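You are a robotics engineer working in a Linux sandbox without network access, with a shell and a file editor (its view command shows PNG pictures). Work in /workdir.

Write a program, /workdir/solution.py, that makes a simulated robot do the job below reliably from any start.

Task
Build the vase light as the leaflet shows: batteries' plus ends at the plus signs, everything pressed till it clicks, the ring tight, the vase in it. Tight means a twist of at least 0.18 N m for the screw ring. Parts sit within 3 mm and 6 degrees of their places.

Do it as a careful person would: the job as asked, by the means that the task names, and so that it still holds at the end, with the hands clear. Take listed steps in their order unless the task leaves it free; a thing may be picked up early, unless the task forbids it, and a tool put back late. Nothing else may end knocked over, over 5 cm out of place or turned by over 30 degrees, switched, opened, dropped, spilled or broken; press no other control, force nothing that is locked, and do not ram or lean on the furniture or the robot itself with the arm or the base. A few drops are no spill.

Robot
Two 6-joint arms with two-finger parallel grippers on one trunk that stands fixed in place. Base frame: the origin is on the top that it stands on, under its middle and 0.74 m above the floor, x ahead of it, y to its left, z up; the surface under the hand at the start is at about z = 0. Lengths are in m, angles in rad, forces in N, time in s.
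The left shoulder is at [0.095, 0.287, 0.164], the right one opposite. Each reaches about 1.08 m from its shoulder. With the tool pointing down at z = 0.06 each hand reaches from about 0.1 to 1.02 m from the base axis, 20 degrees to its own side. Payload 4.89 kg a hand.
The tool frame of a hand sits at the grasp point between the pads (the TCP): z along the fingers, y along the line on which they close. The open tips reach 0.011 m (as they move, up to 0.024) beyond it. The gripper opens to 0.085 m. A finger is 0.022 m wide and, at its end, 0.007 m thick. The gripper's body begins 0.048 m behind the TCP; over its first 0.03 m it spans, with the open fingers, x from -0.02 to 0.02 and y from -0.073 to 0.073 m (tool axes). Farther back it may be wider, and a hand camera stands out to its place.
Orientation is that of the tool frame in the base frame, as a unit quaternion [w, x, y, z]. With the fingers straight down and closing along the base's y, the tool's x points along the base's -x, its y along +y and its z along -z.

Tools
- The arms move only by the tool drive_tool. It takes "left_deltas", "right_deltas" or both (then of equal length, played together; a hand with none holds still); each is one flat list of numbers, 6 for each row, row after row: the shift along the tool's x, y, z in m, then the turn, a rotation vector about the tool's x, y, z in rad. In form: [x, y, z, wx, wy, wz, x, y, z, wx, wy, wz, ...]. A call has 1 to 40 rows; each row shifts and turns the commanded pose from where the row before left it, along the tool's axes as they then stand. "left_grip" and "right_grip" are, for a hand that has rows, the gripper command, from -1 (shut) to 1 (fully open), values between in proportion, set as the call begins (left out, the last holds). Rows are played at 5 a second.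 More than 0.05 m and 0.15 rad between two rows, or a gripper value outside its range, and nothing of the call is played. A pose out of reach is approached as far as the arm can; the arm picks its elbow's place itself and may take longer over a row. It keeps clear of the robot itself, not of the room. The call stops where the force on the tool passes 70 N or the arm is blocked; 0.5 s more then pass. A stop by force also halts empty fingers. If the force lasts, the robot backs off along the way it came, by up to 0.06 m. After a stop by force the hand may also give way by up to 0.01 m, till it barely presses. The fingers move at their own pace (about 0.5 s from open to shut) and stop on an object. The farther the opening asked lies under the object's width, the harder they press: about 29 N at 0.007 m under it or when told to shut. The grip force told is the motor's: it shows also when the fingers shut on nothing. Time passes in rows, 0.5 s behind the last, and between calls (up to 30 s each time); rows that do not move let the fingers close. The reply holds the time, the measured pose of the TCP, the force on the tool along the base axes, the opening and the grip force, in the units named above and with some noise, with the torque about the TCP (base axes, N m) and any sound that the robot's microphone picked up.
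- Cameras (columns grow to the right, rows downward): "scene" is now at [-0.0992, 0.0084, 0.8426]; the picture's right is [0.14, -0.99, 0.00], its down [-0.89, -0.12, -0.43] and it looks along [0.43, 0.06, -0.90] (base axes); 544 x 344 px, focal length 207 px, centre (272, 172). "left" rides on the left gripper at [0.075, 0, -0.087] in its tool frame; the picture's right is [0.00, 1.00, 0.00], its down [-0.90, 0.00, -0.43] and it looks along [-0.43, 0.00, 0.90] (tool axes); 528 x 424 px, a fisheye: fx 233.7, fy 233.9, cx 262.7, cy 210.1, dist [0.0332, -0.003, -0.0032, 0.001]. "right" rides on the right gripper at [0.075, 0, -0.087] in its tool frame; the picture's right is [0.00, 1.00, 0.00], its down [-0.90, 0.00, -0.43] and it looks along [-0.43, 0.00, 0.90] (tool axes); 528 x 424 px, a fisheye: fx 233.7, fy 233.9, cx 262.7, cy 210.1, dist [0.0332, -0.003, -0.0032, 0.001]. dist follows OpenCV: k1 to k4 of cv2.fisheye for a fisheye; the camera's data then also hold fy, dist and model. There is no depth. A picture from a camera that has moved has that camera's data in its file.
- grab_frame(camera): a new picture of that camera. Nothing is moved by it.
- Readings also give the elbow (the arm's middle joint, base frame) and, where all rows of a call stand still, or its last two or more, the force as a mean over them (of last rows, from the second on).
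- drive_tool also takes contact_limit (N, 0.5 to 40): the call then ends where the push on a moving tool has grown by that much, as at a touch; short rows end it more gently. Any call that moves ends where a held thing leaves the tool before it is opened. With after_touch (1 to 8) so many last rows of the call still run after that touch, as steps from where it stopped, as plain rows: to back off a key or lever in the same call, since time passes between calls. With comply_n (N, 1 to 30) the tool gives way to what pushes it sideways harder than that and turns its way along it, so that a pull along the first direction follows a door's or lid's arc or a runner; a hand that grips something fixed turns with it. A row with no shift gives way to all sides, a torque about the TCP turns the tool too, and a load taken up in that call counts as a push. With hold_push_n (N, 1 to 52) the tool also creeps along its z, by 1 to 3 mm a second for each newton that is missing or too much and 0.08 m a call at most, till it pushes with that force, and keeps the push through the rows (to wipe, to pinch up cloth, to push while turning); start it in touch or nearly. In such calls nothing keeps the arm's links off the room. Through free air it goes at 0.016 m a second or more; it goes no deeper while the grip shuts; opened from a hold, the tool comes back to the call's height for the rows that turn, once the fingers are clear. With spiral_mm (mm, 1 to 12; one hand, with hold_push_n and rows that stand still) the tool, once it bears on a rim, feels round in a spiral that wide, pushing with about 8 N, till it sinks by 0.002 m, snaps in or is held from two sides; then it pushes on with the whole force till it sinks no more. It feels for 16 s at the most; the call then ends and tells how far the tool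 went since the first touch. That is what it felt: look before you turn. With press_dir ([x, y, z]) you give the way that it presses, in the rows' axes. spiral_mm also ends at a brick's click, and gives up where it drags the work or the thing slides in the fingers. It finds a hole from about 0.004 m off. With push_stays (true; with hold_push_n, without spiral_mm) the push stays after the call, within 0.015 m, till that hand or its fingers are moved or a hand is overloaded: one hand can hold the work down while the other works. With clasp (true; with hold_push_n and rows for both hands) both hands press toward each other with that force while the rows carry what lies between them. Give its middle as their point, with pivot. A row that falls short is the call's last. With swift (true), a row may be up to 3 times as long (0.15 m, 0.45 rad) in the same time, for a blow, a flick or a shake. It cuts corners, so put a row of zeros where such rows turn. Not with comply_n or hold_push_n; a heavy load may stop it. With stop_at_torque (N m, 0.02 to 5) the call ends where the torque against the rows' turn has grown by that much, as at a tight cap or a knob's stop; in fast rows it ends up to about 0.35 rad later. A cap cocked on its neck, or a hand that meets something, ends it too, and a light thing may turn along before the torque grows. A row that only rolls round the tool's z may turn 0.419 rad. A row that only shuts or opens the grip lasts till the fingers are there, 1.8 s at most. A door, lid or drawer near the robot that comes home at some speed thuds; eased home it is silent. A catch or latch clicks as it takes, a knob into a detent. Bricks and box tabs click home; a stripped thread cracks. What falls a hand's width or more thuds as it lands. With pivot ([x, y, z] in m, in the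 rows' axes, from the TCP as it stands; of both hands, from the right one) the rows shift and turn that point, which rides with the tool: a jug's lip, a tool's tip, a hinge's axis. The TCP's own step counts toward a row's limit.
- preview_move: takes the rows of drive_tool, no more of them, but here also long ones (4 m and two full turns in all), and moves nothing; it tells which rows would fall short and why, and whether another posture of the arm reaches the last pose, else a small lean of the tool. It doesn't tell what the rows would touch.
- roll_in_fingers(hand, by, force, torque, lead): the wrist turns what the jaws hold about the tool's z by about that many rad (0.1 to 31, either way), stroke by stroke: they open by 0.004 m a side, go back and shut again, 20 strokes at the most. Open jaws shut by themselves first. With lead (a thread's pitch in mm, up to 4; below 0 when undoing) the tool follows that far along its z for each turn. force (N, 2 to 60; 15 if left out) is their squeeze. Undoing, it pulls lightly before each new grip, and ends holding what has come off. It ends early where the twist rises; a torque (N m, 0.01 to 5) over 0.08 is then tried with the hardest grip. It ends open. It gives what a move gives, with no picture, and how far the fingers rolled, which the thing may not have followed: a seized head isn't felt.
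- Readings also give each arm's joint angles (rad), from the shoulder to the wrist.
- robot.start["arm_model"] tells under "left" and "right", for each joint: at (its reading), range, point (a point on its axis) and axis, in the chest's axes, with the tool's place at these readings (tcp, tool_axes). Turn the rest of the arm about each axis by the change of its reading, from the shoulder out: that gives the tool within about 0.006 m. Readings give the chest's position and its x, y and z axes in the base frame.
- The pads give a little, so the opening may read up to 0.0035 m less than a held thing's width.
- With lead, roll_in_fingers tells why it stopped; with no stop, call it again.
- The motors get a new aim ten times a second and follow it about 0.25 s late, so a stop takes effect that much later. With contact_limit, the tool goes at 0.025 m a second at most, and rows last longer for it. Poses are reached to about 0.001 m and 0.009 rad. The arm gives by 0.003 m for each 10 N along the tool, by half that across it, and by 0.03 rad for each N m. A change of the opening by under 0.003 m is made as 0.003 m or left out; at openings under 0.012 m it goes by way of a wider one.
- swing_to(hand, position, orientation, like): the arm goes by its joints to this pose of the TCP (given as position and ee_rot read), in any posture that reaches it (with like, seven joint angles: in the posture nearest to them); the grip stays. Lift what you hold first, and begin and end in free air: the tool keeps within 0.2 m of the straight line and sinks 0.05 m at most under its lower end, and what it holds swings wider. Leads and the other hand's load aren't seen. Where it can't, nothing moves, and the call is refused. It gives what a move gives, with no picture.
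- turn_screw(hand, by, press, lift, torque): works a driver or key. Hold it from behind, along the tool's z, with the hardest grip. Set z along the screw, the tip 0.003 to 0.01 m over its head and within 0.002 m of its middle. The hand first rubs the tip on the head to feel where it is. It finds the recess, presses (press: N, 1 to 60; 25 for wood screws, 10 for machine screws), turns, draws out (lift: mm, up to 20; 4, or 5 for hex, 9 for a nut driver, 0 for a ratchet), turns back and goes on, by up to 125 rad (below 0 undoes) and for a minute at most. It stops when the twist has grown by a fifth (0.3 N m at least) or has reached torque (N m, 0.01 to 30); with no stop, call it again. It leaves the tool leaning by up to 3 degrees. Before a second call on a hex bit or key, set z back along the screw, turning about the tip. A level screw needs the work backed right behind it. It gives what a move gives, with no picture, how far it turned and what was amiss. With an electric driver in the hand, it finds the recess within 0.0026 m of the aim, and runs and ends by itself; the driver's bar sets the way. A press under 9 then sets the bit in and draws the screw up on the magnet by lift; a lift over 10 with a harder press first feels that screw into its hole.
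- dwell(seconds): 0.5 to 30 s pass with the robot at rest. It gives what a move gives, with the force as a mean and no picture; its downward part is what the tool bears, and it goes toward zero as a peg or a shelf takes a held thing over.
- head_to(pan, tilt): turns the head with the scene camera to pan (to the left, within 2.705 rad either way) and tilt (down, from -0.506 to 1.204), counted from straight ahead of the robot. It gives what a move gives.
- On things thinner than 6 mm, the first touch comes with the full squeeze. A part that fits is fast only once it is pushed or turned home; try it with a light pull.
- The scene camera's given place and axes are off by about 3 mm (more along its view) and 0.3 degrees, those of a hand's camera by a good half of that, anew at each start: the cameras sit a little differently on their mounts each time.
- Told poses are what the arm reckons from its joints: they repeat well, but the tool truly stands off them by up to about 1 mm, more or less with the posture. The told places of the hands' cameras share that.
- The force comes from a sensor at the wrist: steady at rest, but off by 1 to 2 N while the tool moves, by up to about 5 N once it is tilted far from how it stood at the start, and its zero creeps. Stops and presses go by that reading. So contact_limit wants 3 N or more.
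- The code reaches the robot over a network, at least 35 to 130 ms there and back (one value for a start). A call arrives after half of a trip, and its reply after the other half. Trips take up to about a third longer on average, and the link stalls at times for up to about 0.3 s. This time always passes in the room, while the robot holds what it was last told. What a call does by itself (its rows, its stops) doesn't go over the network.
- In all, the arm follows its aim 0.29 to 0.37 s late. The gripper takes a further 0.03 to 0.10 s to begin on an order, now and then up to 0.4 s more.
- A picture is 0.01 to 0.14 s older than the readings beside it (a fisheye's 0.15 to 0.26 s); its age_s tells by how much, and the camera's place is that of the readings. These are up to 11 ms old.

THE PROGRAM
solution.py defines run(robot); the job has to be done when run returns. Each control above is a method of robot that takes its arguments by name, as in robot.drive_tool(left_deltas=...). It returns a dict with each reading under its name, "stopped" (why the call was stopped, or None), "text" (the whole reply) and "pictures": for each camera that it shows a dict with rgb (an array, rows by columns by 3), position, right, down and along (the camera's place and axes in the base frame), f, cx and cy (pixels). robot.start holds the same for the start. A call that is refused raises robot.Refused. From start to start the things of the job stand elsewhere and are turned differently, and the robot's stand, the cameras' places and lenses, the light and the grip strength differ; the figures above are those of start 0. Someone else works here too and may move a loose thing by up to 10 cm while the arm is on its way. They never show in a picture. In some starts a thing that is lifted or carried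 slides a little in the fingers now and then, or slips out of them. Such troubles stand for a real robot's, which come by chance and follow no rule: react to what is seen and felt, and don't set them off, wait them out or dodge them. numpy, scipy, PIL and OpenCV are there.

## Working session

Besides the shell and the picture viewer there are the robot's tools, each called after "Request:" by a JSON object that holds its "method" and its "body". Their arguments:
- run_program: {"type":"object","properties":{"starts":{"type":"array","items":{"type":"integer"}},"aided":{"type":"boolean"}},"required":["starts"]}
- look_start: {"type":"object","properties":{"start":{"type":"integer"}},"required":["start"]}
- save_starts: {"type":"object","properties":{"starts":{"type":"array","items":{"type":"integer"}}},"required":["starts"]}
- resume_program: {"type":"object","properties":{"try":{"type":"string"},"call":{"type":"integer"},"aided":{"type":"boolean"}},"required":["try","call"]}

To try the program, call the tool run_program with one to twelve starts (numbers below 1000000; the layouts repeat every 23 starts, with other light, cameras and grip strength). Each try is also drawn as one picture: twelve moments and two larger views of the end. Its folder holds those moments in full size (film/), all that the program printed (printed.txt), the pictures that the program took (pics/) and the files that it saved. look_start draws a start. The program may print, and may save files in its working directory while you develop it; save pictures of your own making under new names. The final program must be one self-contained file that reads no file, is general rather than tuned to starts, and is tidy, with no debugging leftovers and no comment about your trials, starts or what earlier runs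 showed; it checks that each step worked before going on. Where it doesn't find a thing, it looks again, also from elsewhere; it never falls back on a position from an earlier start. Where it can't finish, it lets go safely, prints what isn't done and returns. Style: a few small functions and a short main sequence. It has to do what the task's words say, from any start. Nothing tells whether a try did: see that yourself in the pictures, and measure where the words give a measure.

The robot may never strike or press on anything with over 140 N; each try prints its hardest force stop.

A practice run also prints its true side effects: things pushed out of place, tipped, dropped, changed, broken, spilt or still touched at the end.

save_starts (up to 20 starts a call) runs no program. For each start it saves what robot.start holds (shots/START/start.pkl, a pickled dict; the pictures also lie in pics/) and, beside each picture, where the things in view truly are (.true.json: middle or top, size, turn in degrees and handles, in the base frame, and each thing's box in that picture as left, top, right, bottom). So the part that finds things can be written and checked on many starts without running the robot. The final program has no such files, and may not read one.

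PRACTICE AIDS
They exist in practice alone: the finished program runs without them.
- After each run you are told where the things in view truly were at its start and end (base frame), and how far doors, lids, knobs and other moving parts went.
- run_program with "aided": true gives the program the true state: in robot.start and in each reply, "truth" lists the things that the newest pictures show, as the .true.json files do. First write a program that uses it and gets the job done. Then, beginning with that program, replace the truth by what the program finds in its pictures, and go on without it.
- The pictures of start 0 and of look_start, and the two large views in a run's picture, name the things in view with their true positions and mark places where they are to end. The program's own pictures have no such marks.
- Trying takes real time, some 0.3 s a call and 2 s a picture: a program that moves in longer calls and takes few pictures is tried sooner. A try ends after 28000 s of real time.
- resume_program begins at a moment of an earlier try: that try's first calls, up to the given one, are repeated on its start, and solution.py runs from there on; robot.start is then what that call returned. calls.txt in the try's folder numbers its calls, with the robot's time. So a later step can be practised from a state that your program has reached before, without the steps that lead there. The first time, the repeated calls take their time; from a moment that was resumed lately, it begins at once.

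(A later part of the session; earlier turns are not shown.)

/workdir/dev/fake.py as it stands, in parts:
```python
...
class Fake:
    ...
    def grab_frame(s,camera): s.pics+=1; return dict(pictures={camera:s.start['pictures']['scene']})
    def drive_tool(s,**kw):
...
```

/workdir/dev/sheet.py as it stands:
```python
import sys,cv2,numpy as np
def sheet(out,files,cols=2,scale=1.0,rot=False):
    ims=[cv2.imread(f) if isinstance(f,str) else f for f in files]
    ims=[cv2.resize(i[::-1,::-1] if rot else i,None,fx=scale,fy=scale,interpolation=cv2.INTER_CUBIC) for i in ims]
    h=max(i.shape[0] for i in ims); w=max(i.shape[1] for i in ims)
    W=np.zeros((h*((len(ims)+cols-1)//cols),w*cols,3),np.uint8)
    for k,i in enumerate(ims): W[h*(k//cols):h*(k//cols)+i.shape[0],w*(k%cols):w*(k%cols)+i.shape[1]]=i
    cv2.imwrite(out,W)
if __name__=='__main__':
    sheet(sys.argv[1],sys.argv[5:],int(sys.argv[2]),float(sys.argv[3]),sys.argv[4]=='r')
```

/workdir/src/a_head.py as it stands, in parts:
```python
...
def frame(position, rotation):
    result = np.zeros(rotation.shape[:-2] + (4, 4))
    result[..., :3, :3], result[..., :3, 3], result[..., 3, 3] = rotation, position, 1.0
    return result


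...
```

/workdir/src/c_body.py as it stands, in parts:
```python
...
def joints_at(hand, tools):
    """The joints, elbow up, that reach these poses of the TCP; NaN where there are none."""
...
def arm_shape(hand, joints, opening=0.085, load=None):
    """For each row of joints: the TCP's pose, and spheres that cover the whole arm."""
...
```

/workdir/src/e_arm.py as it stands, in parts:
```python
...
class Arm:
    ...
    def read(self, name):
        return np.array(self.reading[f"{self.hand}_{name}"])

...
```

```bash
cd /workdir; cat src/f_job.py; cat dev/aided.py dev/hook.py dev/build.sh
```

```text
# ---------------------------------------------------------------------------- choosing grips and places

def spins(part):
    """The turns about its upright that leave a part the same to the fingers."""
    return [pose(yaw=yaw) for yaw in np.linspace(0, 2 * np.pi, 24 if part.is_round else 2, endpoint=False)]


def grips(part, lean=0.0):
    """Poses of the TCP in the part's frame."""
    return np.array([spin @ pose(z=part.grip_height, pitch=lean) @ TOOL_DOWN for spin in spins(part)])


def seat_on(plinth, part):
    return plinth @ pose(*part.seat)


def rate_picks(arm, part, place, held):
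    return arm.rate(place @ held, arm.room.blocks(without=[part]), part.opening)


def rate_seats(arm, part, plinth):
    under = [p for p in STEPS if p.seat[:2] == part.seat[:2] or p.kind == "battery"]
    blocks = arm.room.blocks(without=[PLINTH, part] + [p for p in under if p in arm.room.fitted])
    return arm.rate(seat_on(plinth, part) @ grips(part), blocks, part.grip_width + 0.008)


def direct_grip(arms, part, place, plinth):
    """The arm and the grip that can both take the part from this place and seat it, or None."""
    options = []
    for arm in arms:
        seats = rate_seats(arm, part, plinth)
        merit = rate_picks(arm, part, place, grips(part)) + (seats if part.kind == "battery" else seats.max())
        merit += RANDOM.uniform(0, 0.5, len(merit)) + 1.5 * (arm.mount is not None)
        options.append((merit.max(), arm, grips(part)[merit.argmax()]))
    merit, arm, grip = max(options, key=lambda option: option[0])
    return (arm, grip) if np.isfinite(merit) else None


def any_grip(arms, part, place):
    """The arm and the most upright grip that can take the part from this place."""
    held = np.concatenate([grips(part, lean) for lean in (0, -0.2, 0.2, -0.35, 0.35, -0.5, 0.5)])
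    lean = np.arccos(-held[:, 2, 2].clip(-1, 1))
    merit = np.array([rate_picks(arm, part, place, held) - 8 * lean for arm in arms])
    if np.isinf(merit).all():
        raise Trouble(f"no hand gets at the {part.name}")
    which, i = np.unravel_index(np.argmax(merit + RANDOM.uniform(0, 0.5, merit.shape)), merit.shape)
    return arms[which], held[i]


def free_spot(arm, part, near, suits):
    """A bare place on the table where this arm can set its load down and that suits."""
    room = arm.room
    spots = [pose(*(near[:2, 3] + RANDOM.normal(0, 0.15, 2)), 0, RANDOM.uniform(-np.pi, np.pi)) for _ in range(1500)]
    for spot in sorted(spots, key=lambda spot: apart(spot, near)):
        if room.is_bare(spot, part, 0.04) and rate_picks(arm, part, spot, inv(arm.held)[None])[0] > -2 and suits(spot):
            return spot
    raise Trouble(f"there is no free place for the {part.name}")


# ---------------------------------------------------------------------------- the steps

def take(arm, part, grip):
    """Grips the part; False if it is not where it was, and needs a new plan."""
    room, expected = arm.room, arm.room.places[part]
    arm.travel(approach(expected @ grip), part.opening)
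    for height in (HOVER, NEAR):
        if height == NEAR:
            arm.move(backed(room.places[part] @ grip, NEAR))
        if not room.locate(arm, part) or norm(step_between(expected, room.places[part]) * [1, 1, 1, 0, 0, 0.05]) > 0.02:
            arm.move(backed(arm.aim, HOVER - height))
            return False
    goal = room.places[part] @ grip
    arm.settle(backed(goal, 0.03))
    if arm.feel(0.03, spacing=0.004) and step_between(arm.tool, goal)[2] > 0.003:
        raise Trouble(f"a finger came down on something beside the {part.name}")
    arm.drive(opening=0.0, rest=1)
    arm.opening, arm.load, arm.held = part.grip_width, part, inv(arm.tool) @ room.places.pop(part)
    check_grip(arm)
    return True


def check_grip(arm):
    part, width = arm.load, arm.read("gripper_width")
    if abs(width - part.grip_width) > 0.004:
        arm.load = None
        arm.room.lost(part, arm.tool)
        raise Trouble(f"the {part.name} is not in the fingers")


def lift(arm):
    arm.move(backed(arm.aim, HOVER))
    check_grip(arm)


def release(arm, rise=HOVER):
    part = arm.load
    arm.room.places[part] = arm.tool @ arm.held
    arm.drive(opening=part.grip_width + (0.006 if part.kind == "battery" else 0.012), rest=1)
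    arm.load = None
    arm.move(backed(arm.aim, rise))


def set_down(arm, spot):
    goal = spot @ inv(arm.held)
    arm.travel(approach(goal))
    check_grip(arm)
    arm.move(pose(z=0.015) @ goal)
    arm.drive(line(arm.aim, pose(z=-0.006) @ goal, 0.002), contact_limit=4)
    release(arm)


def shift_plinth(arms, part):
    """Slides the plinth by its collar to where the part can be seated."""
    room = arms[0].room
    handle = replace(PLINTH, size=(0.045, 0.045, 0.042), grip_height=0.055, grip_width=0.044, opening=0.06)
    raise Trouble("shift not written")


def fetch(arms, part):
    """Ends with the part in a hand that can seat it; a part that lies awkwardly is first moved."""
    room = arms[0].room
    for _ in range(8):
        place, plinth = room.search(arms, part), room.search(arms, PLINTH)
        plan = direct_grip(arms, part, place, plinth)
        if not plan and (part.kind == "battery" or all(np.isinf(rate_seats(arm, part, plinth)).all() for arm in arms)):
            shift_plinth(arms, part)
            continue
        arm, grip = plan or any_grip(arms, part, place)
        if arm.mount is None:
            room.calibrate(arm)
        elif take(arm, part, grip):
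            lift(arm)
            if plan:
                return arm
            set_down(arm, free_spot(arm, part, place, lambda spot: direct_grip(arms, part, spot, plinth)))
    raise Trouble(f"the {part.name} could not be picked up")


def bring_over_seat(arm):
    """Carries the load to just over its seat; gives the TCP's pose with the part at home."""
    room, part = arm.room, arm.load
    for _ in range(4):
        plinth = room.search([arm], PLINTH)
        merit = rate_seats(arm, part, plinth)
        if part.kind == "battery":
            merit[1 if arm.held[0, 0] < 0 else 0] = -np.inf
        if part == RING:
            merit += 3 * joints_at(arm.hand, seat_on(plinth, part) @ grips(part))[:, 5]
        if not np.isfinite(merit).any():
            break
        grip = grips(part)[np.nanargmax(merit)]
        offset = (grip @ arm.held)[:3, 3]
        own = arm.held if not part.is_round else None
        def home():
            tool = seat_on(room.places[PLINTH], part) @ grip
            return tool @ pose(*(inv(grip)[:3, 3] - arm.held[:3, 3]))
        arm.travel(approach(home()))
        for height in (HOVER, NEAR):
            if height == NEAR:
                arm.move(backed(home(), NEAR))
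            check_grip(arm)
            if not room.locate(arm, PLINTH) or apart(seat_on(plinth, part), seat_on(room.places[PLINTH], part)) > 0.02:
                arm.move(backed(arm.aim, HOVER - height))
                break
        else:
            return home()
    raise Trouble(f"the {part.name} can't be brought over its place")


def seat(arm):
    part = arm.load
    home = bring_over_seat(arm)
    arm.settle(backed(home, 0.018))
    arm.clicked = False
    arm.feel(0.024, 5, 0.002)
    print(part.name, "touch", (step_between(arm.tool, home)[:3] * 1000).round(1))
    if part.clicks:
        arm.feel(step_between(arm.tool, home)[2] + 0.012, 22, 0.0012)
        print(part.name, "pressed", (step_between(arm.tool, home)[:3] * 1000).round(1), arm.clicked)
    if step_between(arm.tool, home)[2] > 0.003:
        arm.move(backed(home, HOVER))
        raise Trouble(f"the {part.name} does not go in")
    if part == RING:
        screw_down(arm)
    release(arm, NEAR)
    arm.room.fitted.append(part)
    arm.room.locate(arm, PLINTH)
    arm.move(backed(arm.aim, HOVER - NEAR))
    if part.clicks and not arm.clicked:
        print("NO CLICK", part.name)


def screw_down(arm):
    """Turns the ring, which stands on its thread, stroke by stroke till it is tight."""
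    start, turned, angle = arm.aim, 0.0, 0.0
    angles = np.arange(-6, 6.01, 0.1)
    joints = joints_at(arm.hand, np.array([start @ pose(yaw=a) for a in angles]))
    joints[:, 5] = joints_at(arm.hand, start)[5] - angles
    blocks = arm.room.blocks(without=[PLINTH] + arm.room.fitted)
    blocked = angles[arm.clearance(joints, blocks, 0.068, other=arm.other.spheres()[0]) < 0.001]
    first, last = blocked[blocked < -0.05].max(initial=-6) + 0.1, blocked[blocked > 0.05].min(initial=6) - 0.1

    def turn_to(goal, pace, press, **options):
        stroke = np.linspace(angle, goal, int(abs(goal - angle) / pace) + 2)[1:]
        sunk = (turned + np.maximum(stroke - angle, 0)) * 0.002 / (2 * np.pi)
        stopped = arm.drive([start @ pose(z=z + press, yaw=a) for a, z in zip(stroke, sunk)], **options)
        return joints_at(arm.hand, start)[5] - joints_at(arm.hand, arm.aim)[5], stopped

    stopped = False
    while not stopped:
        if turned > 17:
            raise Trouble("the ring does not get tight")
        if angle > last - 0.2:
            arm.drive(opening=0.068, rest=1)
            angle, _ = turn_to(first, 0.4, 0)
            arm.drive(opening=0.0, rest=1)
        fast = turned < 11
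        now, stopped = turn_to(min(last, angle + 11.3 - turned) if fast else last, 0.3 if fast else 0.08, 0.0015, stop_at_torque=0.12)
        turned, angle = turned + now - angle, now
        print("ring", turned, angle, arm.read("moment"), arm.read("contact_force"))
    arm.drive(line(arm.aim, backed(arm.aim, -0.005)), rest=2)
    slack = arm.read("moment")[2]
    for _ in range(10):
        arm.drive([arm.aim @ pose(yaw=0.04)], rest=2)
        print("tighten", slack, arm.read("moment"), arm.read("contact_force"))
        if arm.read("moment")[2] > 0.32:
            break
    arm.drive(line(arm.aim, backed(arm.aim, 0.005)))


def fit(arms, part):
    for attempt in range(4):
        try:
            return seat(next((arm for arm in arms if arm.load), None) or fetch(arms, part))
        except Trouble as trouble:
            print(f"{part.name}: {trouble}")
            for arm in arms:
                if not arm.load:
                    arm.drive(opening=part.opening, rest=1)
                arm.drive(line(arm.aim, pose(z=max(0.0, 0.2 - arm.aim[2, 3])) @ arm.aim))
    raise Trouble(f"the {part.name} is not in its place")


def run(robot):
    room = Room(robot)
    arms = [Arm(robot, hand, room) for hand in SIDE]
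    arms[0].other, arms[1].other = arms[1], arms[0]
    try:
        for arm in arms:
            arm.move(pose(z=0.1) @ arm.aim)
        room.survey(arms)
        for part in STEPS:
            fit(arms, part)
    except Trouble as trouble:
        print("Not done:", trouble)

# ---- practice only: the eyes are fed with the truth
def true_pose(t):
    k=t['name'].split()[-1]; yaw=np.radians(t['yaw'])+(np.pi/2 if k=='battery' else 0)
    return pose(*t['centre'][:2],t['centre'][2]-0.007 if k=='battery' else max(0,t['foot_top_z'][0]),yaw)
def _notice(self,picture):
    seen=[]
    for t in self.robot.truth:
        P=true_pose(t); k=t['name'].split()[-1]
        if 'holder' in t['name'] or t['name'].startswith(('corner','dome')): continue
        parts=[p for p in STEPS+[PLINTH] if p.kind==k and p not in self.fitted and p not in seen and not any(a.load==p for a in self.arms)]
        if k=='battery':
            if P[2,3]>0.0105: continue
            parts.sort(key=lambda p: apart(self.places[p],P) if p in self.places else 0.03)
        if parts and P[2,3]<0.02: self.places[parts[0]]=P; seen.append(parts[0])
    return seen
def _locate(self,arm,part):
    if part in self.notice(self.picture(arm)): return True
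    print('not seen',part.name); self.lost(part,self.places[part]); return False
def _leaflet(self,scene):
    t=[t for t in self.robot.truth+(self.robot.start.get('truth') or []) if t['name']=='leaflet']
    if not t: return pose(.515,.36 if self.table[1,3]<1.04 else .38)
    return pose(*t[0]['centre'][:2],0,np.radians(t[0]['yaw']+90))@pose(-.0965)
Room.notice=_notice; Room.locate=_locate; Room.find_leaflet=_leaflet

# ---- practice only: a log of all calls and the pictures with their truth
import pickle as _pk, sys as _sys, time as _time
class _Spy:
    def __init__(s,r): s._r=r; s.start=r.start; s.Refused=r.Refused; s.truth=r.start.get('truth') or []; s.n=0; s.last={k:v for k,v in r.start.items() if k!='pictures'}; s.seen={}
    def __getattr__(s,name):
        def call(**kw):
            f=_sys._getframe(1); who=[]; room=None; part=None
            while f and len(who)<9:
                who.append(f.f_code.co_name); o=f.f_locals.get('self')
                if isinstance(o,Room): room=o
                if part is None and isinstance(f.f_locals.get('part'),Part): part=f.f_locals['part'].name
                f=f.f_back
            who=[w for w in who if w not in('drive','follow','run_route','picture','_core_run','run','fit','<module>','_locate')][:3]
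            r=getattr(s._r,name)(**kw); s.n+=1
            if name=='grab_frame':
                s.truth=r.get('truth') or []; c=kw['camera']
                _pk.dump(dict(pic=r['pictures'][c],truth=s.truth,pose=s.last,who=who,part=part,camera=c,n=s.n,
                    arms={a.hand:dict(aim=a.aim,opening=a.opening,load=a.load and a.load.name,held=a.held,mount=a.mount) for a in room.arms},table=room.table,leaflet=room.leaflet,
                    places={p.name:v for p,v in room.places.items()},fitted=[p.name for p in room.fitted]),open(f'p{s.n:03d}.pkl','wb'))
                print(f'#{s.n} pic {c} {part} {who}')
                for t in s.truth:
                    k=t['name']; cur=(t['centre'],t['yaw'],t['tilt'])
                    if k!='battery' and k in s.seen and k.split()[-1] in [p.kind for p in STEPS+[PLINTH]] and norm(np.subtract(cur[0],s.seen[k][0]))>0.0025 and not any(a.load and a.load.kind==k.split()[-1] for a in room.arms): print('      moved',k,s.seen[k],'->',cur)
                    s.seen[k]=cur
                    for a in room.arms:
                        if a.load and a.load.kind==k.split()[-1] and norm(np.subtract(t['centre'],a.tool[:3,3]))<0.08:
                            print('      in hand',k,(transformed(inv(a.tool),np.array([t['centre']]))[0]*1000).round(1),'tilt',t['tilt'],'size',t['size'],t['foot_top_z'])
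            else:
                s.last={k:v for k,v in r.items() if k!='pictures'}; h='left' if 'left_deltas' in kw else 'right'
                ex=[l for l in r['text'].split('\n') if not l.startswith(('t:','left_','right_','chest','head','left joints','right joints'))]
                print(f"#{s.n} t{r['t']:.0f} {h[0]} {'<'.join(who)} n{len(kw.get(h+'_deltas',[]))//6}",r[h+'_position'],'F',r[h+'_contact_force'],'w',r[h+'_gripper_width'],r[h+'_grasp_force'],*[e[:150] for e in ex])
            return r
        return call
_core_run=run
def run(robot):
    t=_time.process_time(); _core_run(_Spy(robot)); print('cpu',round(_time.process_time()-t,1))
#!/bin/bash
# build.sh [aided|spy|final]
cd /workdir; cat src/*.py > solution.py
[ "$1" = aided ] && cat dev/aided.py >> solution.py
[ "$1" != final ] && cat dev/hook.py >> solution.py
python3 -c "import ast;ast.parse(open('solution.py').read())"; wc -l solution.py
```

```bash
cd /workdir; ls runs | tail -5; ls runs/012_start5 | head -80; grep -n "battery" runs/012_start5/printed.txt | head -5; sed -n 1,70p runs/012_start5/printed.txt | cut -c1-260
```

```text
010_start0
011_start0
012_start3
012_start5
012_start8
calls.txt
film
film.png
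p003.pkl
p005.pkl
p007.pkl
p009.pkl
p011.pkl
p013.pkl
p015.pkl
p017.pkl
p026.pkl
p028.pkl
p039.pkl
p041.pkl
p051.pkl
p053.pkl
p064.pkl
p066.pkl
pics
printed.txt
solution.py
9:#9 pic left first battery ['calibrate', 'fetch', '_run_code']
11:#11 pic left first battery ['calibrate', 'fetch', '_run_code']
13:#13 pic left first battery ['calibrate', 'fetch', '_run_code']
15:#15 pic left first battery ['take', 'fetch', '_run_code']
17:#17 pic left first battery ['take', 'fetch', '_run_code']
#1 t2 l move<_run_code<_run_module_as_main n5 [0.3406, 0.516, 0.4352] F [0.3, 0.2, -0.1] w 0.0852 0.1
#2 t4 r move<_run_code<_run_module_as_main n5 [0.5609, 0.0142, 0.4088] F [-0.1, -0.3, -0.5] w 0.0852 0.1
#3 pic scene None ['survey', '_run_code', '_run_module_as_main']
#4 t6 l travel<look_at<survey n5 [0.3189, 0.4525, 0.3603] F [0.5, 0.0, 0.4] w 0.0852 0.0
#5 pic left None ['look_at', 'survey', '_run_code']
#6 t8 r travel<look_at<survey n7 [0.3572, 0.0238, 0.3596] F [0.5, -0.5, -0.3] w 0.0852 0.1
#7 pic right None ['look_at', 'survey', '_run_code']
#8 t11 l travel<calibrate<fetch n13 [0.3317, 0.2712, 0.1801] F [0.7, 0.0, 0.2] w 0.0852 0.0
#9 pic left first battery ['calibrate', 'fetch', '_run_code']
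#10 t15 l travel<calibrate<fetch n15 [0.3648, 0.3173, 0.2502] F [-0.1, -0.2, -0.2] w 0.0852 0.2
#11 pic left first battery ['calibrate', 'fetch', '_run_code']
#12 t19 l travel<calibrate<fetch n13 [0.3294, 0.3511, 0.1603] F [0.4, -0.4, 0.1] w 0.0852 0.0
#13 pic left first battery ['calibrate', 'fetch', '_run_code']
#14 t22 l travel<take<fetch n13 [0.4289, 0.5593, 0.186] F [0.2, -0.4, 0.0] w 0.0276 0.0
#15 pic left first battery ['take', 'fetch', '_run_code']
#16 t24 l move<take<fetch n5 [0.4286, 0.5593, 0.0814] F [0.3, 0.0, 0.3] w 0.0276 0.0
#17 pic left first battery ['take', 'fetch', '_run_code']
#18 t26 l move<settle<take n3 [0.4289, 0.5594, 0.0663] F [0.4, 0.0, 0.5] w 0.0276 0.1
#19 t27 l move<settle<take n3 [0.4293, 0.5584, 0.0662] F [0.5, 0.1, 0.2] w 0.0276 0.1
#20 t29 l move<settle<take n3 [0.4287, 0.5596, 0.0662] F [0.5, -0.2, 0.4] w 0.0276 0.1
#21 t31 l feel<take<fetch n8 [0.429, 0.5596, 0.036] F [0.4, 0.0, 0.3] w 0.0276 0.0
#22 t32 l take<fetch<_run_code n1 [0.429, 0.5596, 0.0359] F [0.3, -0.2, 0.2] w 0.0141 39.3
#23 t34 l move<lift<fetch n6 [0.4288, 0.5594, 0.1863] F [0.3, -0.2, -0.3] w 0.0141 39.6
#24 t43 l travel<bring_over_seat<seat n40 [0.295, 0.3748, 0.1911] F [0.4, 0.1, 0.0] w 0.0141 39.7
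#25 t44 l travel<bring_over_seat<seat n3 [0.2911, 0.3724, 0.1897] F [0.6, 0.0, 0.1] w 0.0141 39.5
#26 pic left plinth ['bring_over_seat', 'seat', '_run_code']
      in hand battery [ 0.4  0.9 20.7] tilt 17 size [0.014, 0.05, 0.014] [0.16, 0.178]
#27 t46 l move<bring_over_seat<seat n5 [0.291, 0.372, 0.0845] F [0.7, -0.1, 0.3] w 0.0141 39.3
#28 pic left plinth ['bring_over_seat', 'seat', '_run_code']
      in hand battery [-0.1  0.  20.5] tilt 17 size [0.014, 0.05, 0.014] [0.055, 0.073]
#29 t48 l move<settle<seat n3 [0.2914, 0.3721, 0.0583] F [0.8, 0.1, -0.3] w 0.0141 40.0
#30 t49 l move<settle<seat n3 [0.2913, 0.3721, 0.0583] F [0.8, 0.1, -0.2] w 0.0141 40.0
#31 t51 l move<settle<seat n3 [0.2906, 0.3717, 0.0583] F [0.8, -0.3, 0.0] w 0.0141 39.7
#32 t54 l feel<seat<_run_code n13 [0.2911, 0.371, 0.0446] F [0.2, -0.1, 0.6] w 0.0141 39.6 stopped in row 11 (left hand): the force on the tool changed by as much as was asked; the commanded pose now lies on the row's line, as far along as t
first battery touch [ 0.3 -0.5  4.7]
#33 t57 l feel<seat<_run_code n14 [0.2911, 0.371, 0.0446] F [-1.0, -0.1, 3.6] w 0.0141 39.9
first battery pressed [ 0.3 -0.5  4.7] False
#34 t59 l move<seat<_run_code n7 [0.2908, 0.3717, 0.2051] F [0.4, 0.1, -0.4] w 0.0141 39.8
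first battery: the left hand did not arrive (out of reach)
#35 t60 l _run_code<_run_module_as_main n1 [0.2907, 0.3717, 0.2051] F [0.3, -0.2, -0.5] w 0.0141 39.9
#36 t62 r _run_code<_run_module_as_main n1 [0.3573, 0.0239, 0.3596] F [0.4, -0.4, 0.1] w 0.0276 0.1
#37 t63 r _run_code<_run_module_as_main n1 [0.3573, 0.0238, 0.3596] F [0.2, -0.7, -0.1] w 0.0276 0.0
#38 t64 l travel<bring_over_seat<seat n3 [0.2908, 0.3717, 0.1896] F [0.7, 0.2, -0.1] w 0.0141 39.9
#39 pic left plinth ['bring_over_seat', 'seat', '_run_code']
      in hand battery [ 0.3 -0.1 20.6] tilt 17 size [0.014, 0.05, 0.014] [0.16, 0.178]
#40 t66 l move<bring_over_seat<seat n5 [0.2911, 0.3719, 0.0847] F [0.4, -0.2, 0.0] w 0.0141 40.1
#41 pic left plinth ['bring_over_seat', 'seat', '_run_code']
      in hand battery [ 0.7  0.5 20.7] tilt 17 size [0.014, 0.05, 0.014] [0.055, 0.073]
#42 t68 l move<settle<seat n3 [0.2913, 0.3719, 0.0576] F [0.3, -0.2, -0.2] w 0.0141 40.2
#43 t69 l move<settle<seat n3 [0.2912, 0.3719, 0.0576] F [0.3, -0.2, 0.0] w 0.0141 40.1
#44 t72 l feel<seat<_run_code n13 [0.2916, 0.3715, 0.0444] F [0.5, -0.7, 0.3] w 0.0141 39.4 stopped in row 11 (left hand): the force on the tool changed by as much as was asked; the commanded pose now lies on the row's line, as far along as t
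first battery touch [-0.4 -0.5  4.5]
#45 t76 l feel<seat<_run_code n14 [0.2916, 0.3715, 0.0444] F [-0.3, -0.5, 3.2] w 0.0141 40.2
first battery pressed [-0.4 -0.5  4.5] False
#46 t78 l move<seat<_run_code n7 [0.2917, 0.3714, 0.2052] F [0.4, -0.4, -0.5] w 0.0141 39.9
first battery: the left hand did not arrive (out of reach)
#47 t79 l _run_code<_run_module_as_main n1 [0.2917, 0.3714, 0.2052] F [0.4, -0.2, -0.3] w 0.0141 39.4
#48 t80 r _run_code<_run_module_as_main n1 [0.3573, 0.0239, 0.3596] F [0.3, -0.5, -0.4] w 0.0276 0.0
#49 t81 r _run_code<_run_module_as_main n1 [0.3573, 0.0239, 0.3596] F [0.4, -0.5, -0.2] w 0.0276 0.0
#50 t82 l travel<bring_over_seat<seat n3 [0.2905, 0.3719, 0.1894] F [0.7, 0.1, 0.1] w 0.0141 39.5
#51 pic left plinth ['bring_over_seat', 'seat', '_run_code']
      in hand battery [ 0.4  0.2 20.4] tilt 17 size [0.014, 0.05, 0.014] [0.16, 0.178]
#52 t84 l move<bring_over_seat<seat n5 [0.2901, 0.3717, 0.0845] F [0.7, -0.1, 0.0] w 0.0141 40.1
#53 pic left plinth ['bring_over_seat', 'seat', '_run_code']
      in hand battery [ 0.8  0.3 20.5] tilt 17 size [0.014, 0.05, 0.014] [0.055, 0.073]
#54 t86 l move<settle<seat n3 [0.2904, 0.372, 0.0576] F [0.9, -0.1, -0.2] w 0.0141 39.6
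#55 t87 l move<settle<seat n3 [0.2915, 0.3717, 0.0572] F [0.5, 0.2, 0.4] w 0.0141 40.1
#56 t88 l move<settle<seat n3 [0.2915, 0.3717, 0.0573] F [0.7, 0.2, 0.5] w 0.0141 40.1
#57 t92 l feel<seat<_run_code n13 [0.2914, 0.3713, 0.0448] F [-0.4, -0.4, 4.4] w 0.0141 40.3
first battery touch [-0.2 -0.5  4.9]
```

```bash
cd /workdir; sed -n 28,36p runs/012_start5/calls.txt | cut -c1-700; echo; grep -n "battery" -A3 runs/012_start3/printed.txt | sed -n 20,60p | cut -c1-330
```

```text
28 46.4 s grab_frame
29 47.9 s drive_tool
30 49.2 s drive_tool
31 50.6 s drive_tool
32 53.5 s drive_tool
33 57.1 s drive_tool
34 59.2 s drive_tool
35 60.2 s drive_tool
36 62.0 s drive_tool

33-#31 t55 l move<settle<seat n3 [0.5488, 0.3286, 0.0579] F [-0.5, -0.6, 0.4] w 0.0141 40.1
34-#32 t56 l move<settle<seat n3 [0.5488, 0.3286, 0.058] F [-0.4, -0.9, 0.3] w 0.0141 40.3
--
36:first battery touch [-0.2 -0.1  3.2]
37-#34 t62 l feel<seat<_run_code n13 [0.5484, 0.3281, 0.0388] F [-0.4, -0.6, 2.1] w 0.0141 39.9 heard: snap stopped in row 13 (left hand): the force on the tool changed by as much as was asked; the commanded pose now lies on the row's line, as far along as t
38:first battery pressed [-0.3  0.1 -1.3] True
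39-#35 t64 l release<seat<_run_code n1 [0.5479, 0.3284, 0.0387] F [0.2, -0.2, 1.0] w 0.0195 0.0
40-#36 t65 l move<release<seat n4 [0.548, 0.3284, 0.0834] F [0.2, 0.3, -0.4] w 0.0195 0.1
41-#37 pic left plinth ['seat', '_run_code', '_run_module_as_main']
--
44:#40 pic left second battery ['take', 'fetch', '_run_code']
45-#41 t73 l move<take<fetch n5 [0.5619, 0.5076, 0.0809] F [0.1, -0.6, 0.7] w 0.0275 0.0
46:#42 pic left second battery ['take', 'fetch', '_run_code']
47-#43 t75 l move<settle<take n3 [0.5617, 0.5077, 0.0653] F [-0.1, -0.1, 0.7] w 0.0275 0.1
48-#44 t76 l move<settle<take n3 [0.5624, 0.508, 0.0654] F [-0.2, 0.0, 0.7] w 0.0275 0.1
49-#45 t79 l feel<take<fetch n8 [0.5621, 0.5075, 0.0357] F [0.1, -0.4, 0.4] w 0.0275 0.0
--
54:      in hand battery [-0.5 -0.4 20.2] tilt 10 size [0.014, 0.05, 0.014] [0.161, 0.178]
55-#50 t88 l move<bring_over_seat<seat n5 [0.5212, 0.3458, 0.0844] F [0.2, -0.4, 0.6] w 0.0141 39.2
56-#51 pic left plinth ['bring_over_seat', 'seat', '_run_code']
57:      in hand battery [ -0.5 -32.7  65.4] tilt 11 size [0.014, 0.05, 0.014] [0.011, 0.027]
58:      in hand battery [-0.   0.3 19.4] tilt 10 size [0.014, 0.05, 0.014] [0.056, 0.073]
59-#52 t90 l move<settle<seat n3 [0.521, 0.3449, 0.0577] F [0.2, 0.0, 0.8] w 0.0141 39.5
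60-#53 t91 l move<settle<seat n3 [0.5217, 0.3472, 0.0574] F [0.0, -0.4, 0.1] w 0.0141 40.0
61-#54 t92 l move<settle<seat n3 [0.5218, 0.346, 0.0573] F [-0.4, -0.3, 0.0] w 0.0141 39.6
--
63:second battery touch [0.1 0.8 3.2]
64-#56 t98 l feel<seat<_run_code n13 [0.5225, 0.3458, 0.0388] F [0.0, -0.9, 1.7] w 0.0141 39.4 heard: snap stopped in row 13 (left hand): the force on the tool changed by as much as was asked; the commanded pose now lies on the row's line, as far along as t
65:second battery pressed [ 0.4  0.9 -1. ] True
66-#57 t100 l release<seat<_run_code n1 [0.5222, 0.3459, 0.0386] F [1.0, -1.3, 0.4] w 0.0195 0.1
67-#58 t101 l move<release<seat n4 [0.5215, 0.3457, 0.0832] F [0.2, -0.3, -0.2] w 0.0195 0.0
68-#59 pic left plinth ['seat', '_run_code', '_run_module_as_main']
--
71:#62 pic left battery cover ['take', 'fetch', '_run_code']
72-#63 t108 l move<take<fetch n5 [0.3197, 0.4684, 0.0767] F [-0.1, -0.6, 0.6] w 0.0355 0.0
73:#64 pic left battery cover ['take', 'fetch', '_run_code']
74-#65 t110 l move<settle<take n3 [0.3201, 0.4685, 0.0615] F [0.3, -0.4, 1.2] w 0.0355 0.1
75-#66 t112 l move<settle<take n3 [0.3193, 0.469, 0.0615] F [0.4, -0.4, 0.4] w 0.0355 0.1
76-#67 t113 l move<settle<take n3 [0.3207, 0.4692, 0.0615] F [0.2, 0.1, 0.6] w 0.0355 0.0
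--
82:      in hand battery cover [-0.2  0.2 23. ] tilt 0 size [0.086, 0.061, 0.019] [0.176, 0.195]
```

```bash
cd /workdir; grep -n "screw ring" runs/012_start3/printed.txt | head -3; awk '/screw ring/{f=1} f' runs/012_start3/printed.txt | head -70 | cut -c1-260
```

```text
146:#123 pic left screw ring ['take', 'fetch', '_run_code']
148:#125 pic left screw ring ['take', 'fetch', '_run_code']
156:      in hand screw ring [ 0.1  0.7 18.8] tilt 0 size [0.056, 0.056, 0.032] [0.183, 0.215]
#123 pic left screw ring ['take', 'fetch', '_run_code']
#124 t206 l move<take<fetch n5 [0.1156, 0.0766, 0.0736] F [0.1, 0.0, 0.2] w 0.0739 0.1
#125 pic left screw ring ['take', 'fetch', '_run_code']
#126 t208 l move<settle<take n3 [0.1156, 0.0764, 0.0583] F [0.1, -0.2, 0.6] w 0.0739 0.0
#127 t209 l move<settle<take n3 [0.1161, 0.076, 0.0583] F [0.2, 0.4, 0.4] w 0.0739 0.1
#128 t212 l feel<take<fetch n8 [0.1162, 0.0758, 0.0281] F [0.0, 0.2, 0.0] w 0.0739 0.0
#129 t213 l take<fetch<_run_code n1 [0.1162, 0.0759, 0.0281] F [-0.3, 0.0, 0.2] w 0.0541 39.7
#130 t215 l move<lift<fetch n6 [0.1156, 0.076, 0.1787] F [-0.2, -0.2, -1.5] w 0.0541 39.9
#131 t224 l travel<bring_over_seat<seat n38 [0.443, 0.4047, 0.2178] F [-0.1, -0.1, -0.8] w 0.0541 39.5
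#132 pic left plinth ['bring_over_seat', 'seat', '_run_code']
      in hand screw ring [ 0.1  0.7 18.8] tilt 0 size [0.056, 0.056, 0.032] [0.183, 0.215]
#133 t226 l move<bring_over_seat<seat n5 [0.4422, 0.4048, 0.1132] F [0.6, 0.0, -0.5] w 0.0541 39.8
#134 pic left plinth ['bring_over_seat', 'seat', '_run_code']
      in hand screw ring [-0.1  0.9 18.2] tilt 0 size [0.056, 0.056, 0.032] [0.079, 0.111]
#135 t228 l move<settle<seat n3 [0.4424, 0.4049, 0.086] F [0.5, -0.2, -0.2] w 0.0541 39.8
#136 t229 l move<settle<seat n3 [0.4429, 0.4041, 0.0859] F [0.4, 0.0, -0.4] w 0.0541 39.9
#137 t230 l move<settle<seat n3 [0.4429, 0.4041, 0.0859] F [-0.2, 0.0, -0.5] w 0.0541 40.4
#138 t233 l feel<seat<_run_code n13 [0.4435, 0.4051, 0.0744] F [-0.5, 0.1, 0.8] w 0.0541 39.6 stopped in row 9 (left hand): the force on the tool changed by as much as was asked; the commanded pose now lies on the row's line, as far along as th
screw ring touch [-0.4  0.6  6.3]
#139 t235 l move<seat<_run_code n6 [0.4428, 0.4051, 0.2182] F [-0.5, 0.5, -1.4] w 0.0541 40.1
screw ring: the screw ring does not go in
#140 t236 l _run_code<_run_module_as_main n1 [0.4428, 0.4051, 0.2181] F [-0.3, 0.8, -1.1] w 0.0541 39.1
#141 t237 r _run_code<_run_module_as_main n1 [0.2173, -0.1495, 0.3611] F [0.5, 0.9, 0.2] w 0.0739 0.1
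#142 t238 r _run_code<_run_module_as_main n1 [0.2174, -0.1495, 0.3611] F [0.4, 1.0, 0.2] w 0.0739 0.1
#143 t240 l travel<bring_over_seat<seat n3 [0.4428, 0.4051, 0.2181] F [-0.1, 0.9, -1.3] w 0.0541 40.0
#144 pic left plinth ['bring_over_seat', 'seat', '_run_code']
      moved walnut plinth ([0.5, 0.377, 0.021], 143.0, 0) -> ([0.492, 0.381, 0.021], 142.0, 0)
      moved diffuser cap ([0.442, 0.405, 0.05], -172.0, 0) -> ([0.436, 0.41, 0.05], 166.0, 0)
      moved battery cover ([0.534, 0.336, 0.037], 143.0, 0) -> ([0.525, 0.339, 0.037], 141.0, 0)
      moved lamp puck ([0.443, 0.404, 0.041], 159.0, 0) -> ([0.436, 0.41, 0.041], 157.0, 0)
      in hand screw ring [-0.8  0.2 19.1] tilt 6 size [0.056, 0.056, 0.032] [0.18, 0.219]
#145 t242 l move<bring_over_seat<seat n5 [0.4349, 0.4096, 0.1131] F [0.1, -0.3, -0.4] w 0.0541 40.3
#146 pic left plinth ['bring_over_seat', 'seat', '_run_code']
      in hand screw ring [-0.7  0.7 19.1] tilt 7 size [0.056, 0.056, 0.032] [0.075, 0.114]
#147 t243 l move<settle<seat n3 [0.4348, 0.4097, 0.0863] F [-0.1, -0.2, -0.2] w 0.0541 40.0
#148 t245 l move<settle<seat n3 [0.4357, 0.4091, 0.0857] F [-0.1, -0.1, -0.3] w 0.0541 40.0
#149 t246 l move<settle<seat n3 [0.4364, 0.4097, 0.0856] F [0.0, -0.1, -0.6] w 0.0541 39.8
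#150 t248 l feel<seat<_run_code n13 [0.4368, 0.41, 0.0776] F [1.8, -0.5, -0.3] w 0.0541 40.0 stopped in row 7 (left hand): the force on the tool changed by as much as was asked; the commanded pose now lies on the row's line, as far along as th
screw ring touch [-1.2  0.7  9.5]
#151 t250 l move<seat<_run_code n6 [0.4347, 0.4096, 0.219] F [0.2, -0.1, -1.5] w 0.0541 39.9
screw ring: the screw ring does not go in
#152 t251 l _run_code<_run_module_as_main n1 [0.4347, 0.4096, 0.2189] F [0.1, 0.2, -1.4] w 0.0541 39.4
#153 t252 r _run_code<_run_module_as_main n1 [0.2173, -0.1495, 0.3611] F [0.4, 0.9, 0.0] w 0.0739 0.1
#154 t253 r _run_code<_run_module_as_main n1 [0.2173, -0.1495, 0.3611] F [0.4, 0.8, 0.2] w 0.0739 0.2
#155 t255 l travel<bring_over_seat<seat n3 [0.4347, 0.4096, 0.2189] F [0.2, 0.0, -1.3] w 0.0541 39.7
#156 pic left plinth ['bring_over_seat', 'seat', '_run_code']
      in hand screw ring [-0.5  0.7 18.9] tilt 7 size [0.056, 0.056, 0.032] [0.18, 0.22]
#157 t257 l move<bring_over_seat<seat n5 [0.4349, 0.4089, 0.1137] F [-0.1, 0.2, -0.2] w 0.0541 40.1
#158 pic left plinth ['bring_over_seat', 'seat', '_run_code']
      in hand screw ring [-0.9  0.  18.7] tilt 6 size [0.056, 0.056, 0.032] [0.075, 0.115]
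#159 t258 l move<settle<seat n3 [0.4351, 0.4095, 0.0866] F [0.1, 0.1, -0.4] w 0.0541 40.0
#160 t260 l move<settle<seat n3 [0.435, 0.4095, 0.0867] F [0.0, 0.5, -0.2] w 0.0541 39.3
#161 t261 l move<settle<seat n3 [0.4358, 0.41, 0.0865] F [-0.1, 0.0, -0.7] w 0.0541 39.9
#162 t264 l feel<seat<_run_code n13 [0.4369, 0.4099, 0.0768] F [0.0, 0.3, 1.0] w 0.0541 39.2 stopped in row 9 (left hand): the force on the tool changed by as much as was asked; the commanded pose now lies on the row's line, as far along as th
screw ring touch [-1.4  0.6  8.7]
#163 t266 l move<seat<_run_code n6 [0.4353, 0.4096, 0.2181] F [-0.1, -0.1, -1.6] w 0.0541 39.9
screw ring: the screw ring does not go in
#164 t267 l _run_code<_run_module_as_main n1 [0.4353, 0.4096, 0.2181] F [0.2, -0.3, -1.7] w 0.0541 40.0
#165 t268 r _run_code<_run_module_as_main n1 [0.2173, -0.1495, 0.3612] F [0.4, 0.8, 0.4] w 0.0739 0.0
#166 t269 r _run_code<_run_module_as_main n1 [0.2173, -0.1495, 0.3611] F [0.4, 0.7, 0.3] w 0.0739 0.2
#167 t270 l travel<bring_over_seat<seat n3 [0.4353, 0.4096, 0.2181] F [0.2, -0.2, -1.6] w 0.0541 39.8
#168 pic left plinth ['bring_over_seat', 'seat', '_run_code']
      in hand screw ring [-0.2  0.6 19.1] tilt 7 size [0.056, 0.056, 0.032] [0.18, 0.219]
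#169 t272 l move<bring_over_seat<seat n5 [0.4351, 0.4098, 0.113] F [0.7, 0.2, -0.6] w 0.0541 40.5
#170 pic left plinth ['bring_over_seat', 'seat', '_run_code']
      in hand screw ring [ 0.   0.7 19. ] tilt 7 size [0.056, 0.056, 0.032] [0.074, 0.114]
#171 t274 l move<settle<seat n3 [0.4356, 0.4096, 0.0866] F [0.2, -0.3, -0.8] w 0.0541 39.6
#172 t276 l feel<seat<_run_code n13 [0.436, 0.4096, 0.0782] F [3.3, -0.8, 0.0] w 0.0541 39.7 stopped in row 8 (left hand): the force on the tool changed by as much as was asked; the commanded pose now lies on the row's line, as far along as th
screw ring touch [-0.6  0.1 10.1]
#173 t278 l move<seat<_run_code n6 [0.435, 0.4101, 0.2176] F [0.4, 0.2, -1.2] w 0.0541 39.4
```

```bash
cd /workdir; cat > solution.py <<'EOF'
import numpy as np
def run(robot):
    print(robot.start['text'][-900:])
    r=robot.drive_tool(left_deltas=[0,0,0.0012,0,0,0]*14,contact_limit=22)
    print(r['text']); print(r['stopped'])
    print(robot.preview_move(left_deltas=[0,0,0.004,0,0,0]*4)['text'])
    for i in range(6):
        r=robot.drive_tool(left_deltas=[0,0,0.002,0,0,0]+[0]*12)
        print(r['left_position'],r['left_contact_force'],r['left_joint angles'],[l for l in r['text'].split('\n') if not l.startswith(('left_','right_','chest','head ','t:'))])
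EOF
```

```text
(no output)
```

Request:
{"method": "resume_program", "body": {"try": "012_start5", "call": 32}}

```text
start 5: the program ran to its end; ended at 65 s after 8 calls; force stops 0; side effects: vl cell0 is still touched; picture: runs/013_start5/film.png
truly, at the start (base frame, m): walnut plinth middle [0.325, 0.311, 0.021], turned -51.0 degrees; diffuser cap middle [0.316, 0.124, 0.008], turned 101.0 degrees; orange bud vase middle [0.207, -0.108, 0.058], turned 54.0 degrees; battery middle [0.429, 0.559, 0.015], turned -110.0 degrees; battery middle [0.414, 0.517, 0.015], turned -110.0 degrees; battery cover middle [0.242, 0.606, 0.01], turned -4.0 degrees; screw ring middle [0.128, 0.014, 0.016], turned -178.0 degrees; dimmer knob middle [0.277, 0.493, 0.009], turned -161.0 degrees; leaflet middle [0.612, 0.182, 0.133], turned -77.0 degrees; cell holder middle [0.422, 0.539, 0.006], turned -110.0 degrees
truly, at the end (base frame, m): walnut plinth middle [0.325, 0.311, 0.021], turned -51.0 degrees; diffuser cap middle [0.316, 0.124, 0.008], turned 101.0 degrees; orange bud vase middle [0.207, -0.108, 0.058], turned 54.0 degrees; battery middle [0.292, 0.371, 0.024], turned -51.0 degrees; battery middle [0.414, 0.517, 0.015], turned -110.0 degrees; battery cover middle [0.242, 0.606, 0.01], turned -4.0 degrees; lamp puck middle [0.114, 0.215, 0.012], turned 172.0 degrees; screw ring middle [0.128, 0.014, 0.016], turned -178.0 degrees; dimmer knob middle [0.277, 0.493, 0.009], turned -161.0 degrees; cell holder middle [0.422, 0.539, 0.006], turned -110.0 degrees; leaflet middle [0.612, 0.182, 0.133], turned -77.0 degrees; corner post middle [0.285, -0.265, 0.054], turned -90.0 degrees
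rasp_force: 0.0
right_joint angles: [0.728, 0.059, 0.0, 1.477, 1.538, 1.571, 0.728]
right_elbow: [0.0741, -0.3979, 0.588]
left joints allow a turn about the tool's z of: [0.175, -5.76]
chest position: [-0.0001, 0.0003, 0.164]
chest axes: [[1.0, 0.0, 0.0], [0.0, 1.0, 0.0], [0.0, 0.0, 1.0]]
head pan, tilt: [0.485, 1.077]
stopped in row 11 (left hand): the force on the tool changed by as much as was asked; the commanded pose now lies on the row's line, as far along as the tool got
t: 57.1
left_position: [0.2911, 0.3711, 0.0444]
left_ee_rot: [0.0, 0.943, 0.334, 0.002]
left_contact_force: [-1.0, -0.1, 3.6]
left_moment: [-0.01, 0.02, -0.02]
left_gripper_width: 0.0141
left_grasp_force: 40.2
left_joint angles: [-0.393, -0.517, 0.0, 2.77, 2.255, 1.573, -2.854]
left_elbow: [-0.1312, 0.3328, 0.534]
right_position: [0.3573, 0.0237, 0.3598]
right_ee_rot: [0.001, 0.0, 1.0, 0.0]
right_contact_force: [0.4, -0.4, -0.2]
right_moment: [0.06, 0.05, -0.01]
right_gripper_width: 0.0852
right_grasp_force: 0.1
right_joint angles: [0.728, 0.059, 0.0, 1.477, 1.538, 1.571, 0.728]
right_elbow: [0.0741, -0.3979, 0.588]
left joints allow a turn about the tool's z of: [0.175, 0.0]
chest position: [-0.0001, 0.0003, 0.164]
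chest axes: [[1.0, 0.0, 0.0], [0.0, 1.0, 0.0], [0.0, 0.0, 1.0]]
head pan, tilt: [0.485, 1.077]
None
left hand would fall short: row 1, 2, 3, 4 (row 1: the arm would meet the robot's body; short by 0.004 m and 0.0 rad; no clear posture reaches the last pose from here; it does with the tool turned by [0.209, 0.157, 0.0] rad about the base axes)
[0.2911, 0.3711, 0.0444] [-0.9, -0.1, 3.8] [-0.393, -0.517, 0.0, 2.77, 2.255, 1.573, -2.854] ["left joints allow a turn about the tool's z of: [0.175, 0.0]"]
[0.2911, 0.3711, 0.0444] [-0.7, -0.4, 3.6] [-0.393, -0.517, 0.0, 2.77, 2.255, 1.573, -2.854] ["left joints allow a turn about the tool's z of: [0.175, 0.0]"]
[0.2911, 0.3711, 0.0444] [-0.9, -0.3, 3.6] [-0.393, -0.517, 0.0, 2.77, 2.255, 1.573, -2.854] ["left joints allow a turn about the tool's z of: [0.175, 0.0]"]
[0.2911, 0.3711, 0.0444] [-0.8, 0.0, 3.6] [-0.393, -0.517, 0.0, 2.77, 2.257, 1.573, -2.854] ["left joints allow a turn about the tool's z of: [0.175, 0.0]"]
[0.2911, 0.3711, 0.0444] [-1.1, -0.2, 3.7] [-0.393, -0.517, 0.0, 2.77, 2.257, 1.573, -2.854] ["left joints allow a turn about the tool's z of: [0.175, 0.0]"]
[0.2911, 0.3711, 0.0444] [-1.1, 0.0, 3.7] [-0.393, -0.517, 0.0, 2.77, 2.257, 1.573, -2.854] ["left joints allow a turn about the tool's z of: [0.175, 0.0]"]
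```

```bash
cd /workdir; cat dev/lib.py; cat dev/chk2.py; cat > /tmp/t.py <<'EOF'
exec(open('dev/lib.py').read())
T=frame([0.2911, 0.3711, 0.0444],Rotation.from_quat([0.943,0.334,0.002,0]).as_matrix())
j=joints_at('left',T[None]); print(j)
S=arm_shape('left',j,0.014)[1][0]
D=cdist(S[:,:3],S[:,:3])-S[:,3][:,None]-S[:,3][None]
for a in range(16,len(S)):
    b=D[a,:13].argmin(); print(a,b,D[a,b].round(3),S[a].round(3))
EOF
python3 /tmp/t.py
cat > solution.py <<'EOF'
import numpy as np, pickle
def run(robot):
    def show(r): print(r['left_position'],r['left_contact_force'],r['left_moment'],[l[:60] for l in r['text'].split('\n') if not l.startswith(('left','right','chest','head ','t:'))])
    def tr():
        r=robot.grab_frame(camera='left')
        print([(t['name'][-6:],t['centre'],t['yaw'],t['tilt']) for t in r['truth'] if t['name'][-4:] in('ring',' cap','inth','puck')])
    tr()
    show(robot.drive_tool(left_deltas=[0,0,0.002,0,0,0]*4+[0]*12))
    for i in range(10):
        show(robot.drive_tool(left_deltas=[0,0,0.001,0,0,0]+[0]*12))
        if i%3==0: tr()
EOF
```

```text
import sys,pickle,glob,os
sys.path.insert(0,'/workdir/dev'); sys.path.insert(0,'/workdir')
exec(compile(''.join(open(f).read() for f in sorted(glob.glob('/workdir/src/*.py'))),'core','exec'))
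from sheet import sheet
def load(f): return pickle.load(open(f,'rb'))
def gam(im,g=0.7): return (255*(np.clip(im,0,255)/255.)**g).astype(np.uint8)
def tool_of(d,h): return frame(d[h+'_position'],Rotation.from_quat(np.roll(d[h+'_ee_rot'],-1)).as_matrix())
def spheres_of(d): return np.vstack([arm_shape(h,joints_at(h,tool_of(d,h)[None]),d[h+'_gripper_width'])[1][0] for h in SIDE])
import sys; sys.path.insert(0,'dev')
from kin import *; import pickle,re,collections,cv2
D=pickle.load(open('runs/011_start0/prev.pkl','rb'))
# free-space map in the plane y=0: cells swept by links in rows that passed
X,Z=np.meshgrid(np.arange(-.3,.25,.004),np.arange(.9,0,-.004)); Pts=np.stack([X,0*X,Z],-1).reshape(-1,3)
def pd(C):
    out=np.full(len(Pts),9.)
    for i in range(len(C[0])):
        a,b=C[0][i],C[1][i]
        if min(abs(a[1]),abs(b[1]))>0.15 and a[1]*b[1]>0: continue
        d=b-a;u=np.clip((Pts-a)@d/(d@d),0,1); out=np.minimum(out,np.linalg.norm(Pts-a-u[:,None]*d,axis=1)-C[2])
    return out
free={'hand':np.full(len(Pts),9.),'arm':np.full(len(Pts),9.)}; F=[]
for d in D:
    h=d['h']; p,R=d['cmd']; P=[];RR=[]
    for r in np.reshape(d['rows'],(-1,6)):
        p=p+R@r[:3];R=R@Rotation.from_rotvec(r[3:]).as_matrix();P.append(p);RR.append(R)
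    q=joints_at(h,np.array(P),np.array(RR)); m=re.search(r'\(row (\d+): ([^;]*); short by ([\d.]+) m',d['text']); n=int(m[1])-1 if m else len(q)
    qq=q[max(0,n-12):n][::-2]; qq=qq[~np.isnan(qq).any(1)]
    if len(qq)==0: continue
    _,_,C=links(h,qq)
    for k in C:
        g='arm' if k in('upper','elbow','fore','hous','base','sh') else 'hand'
        free[g]=np.minimum(free[g],pd(C[k]))
ims=[]
for g in free:
    f=free[g].reshape(X.shape); im=cv2.applyColorMap(np.clip(f*3000+60,0,255).astype(np.uint8),cv2.COLORMAP_JET); im=cv2.resize(im,None,fx=4,fy=4,interpolation=0)
    for x in np.arange(-.3,.25,.05):
        for z in np.arange(0,.9,.05): cv2.circle(im,(int((x+.3)*1000),int((.9-z)*1000)),2 if abs(x)>1e-6 else 4,(255,255,255),-1)
    ims.append(im)
cv2.imwrite('pics/a.png',np.hstack(ims))
[[ 3.94943672e-01 -5.19148952e-01  2.77164275e+00 -3.99243990e-03
  -2.17971674e-04 -2.85573275e+00]]
16 12 0.041 [-0.135  0.339  0.533  0.043]
17 11 0.044 [-0.094  0.356  0.498  0.043]
18 11 0.051 [-0.054  0.372  0.462  0.043]
19 10 0.055 [-0.014  0.389  0.427  0.043]
20 9 0.063 [0.026 0.406 0.392 0.043]
21 8 0.076 [0.066 0.423 0.357 0.043]
22 2 0.058 [0.106 0.439 0.321 0.043]
23 2 0.047 [0.146 0.456 0.286 0.043]
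24 2 0.051 [0.135 0.484 0.286 0.042]
25 2 0.05 [0.156 0.433 0.286 0.042]
26 4 0.054 [0.177 0.383 0.286 0.042]
27 7 0.046 [0.198 0.332 0.286 0.042]
28 7 0.046 [0.198 0.332 0.286 0.042]
29 5 0.088 [0.244 0.352 0.286 0.042]
30 5 0.128 [0.29  0.371 0.286 0.042]
31 5 0.138 [0.29  0.371 0.304 0.042]
32 5 0.117 [0.29  0.371 0.264 0.042]
33 5 0.102 [0.29  0.371 0.224 0.042]
34 5 0.094 [0.291 0.371 0.184 0.042]
35 5 0.095 [0.291 0.371 0.144 0.042]
36 4 0.179 [0.349 0.418 0.145 0.028]
37 4 0.148 [0.322 0.396 0.16  0.025]
38 5 0.071 [0.26  0.346 0.169 0.025]
39 4 0.107 [0.258 0.411 0.108 0.022]
40 4 0.128 [0.276 0.389 0.079 0.018]
41 4 0.149 [0.284 0.38  0.052 0.013]
42 0 0.153 [0.285 0.378 0.032 0.012]
43 5 0.136 [0.324 0.331 0.108 0.022]
44 5 0.14 [0.305 0.353 0.079 0.018]
45 5 0.154 [0.298 0.363 0.052 0.013]
46 5 0.165 [0.297 0.364 0.032 0.012]
```

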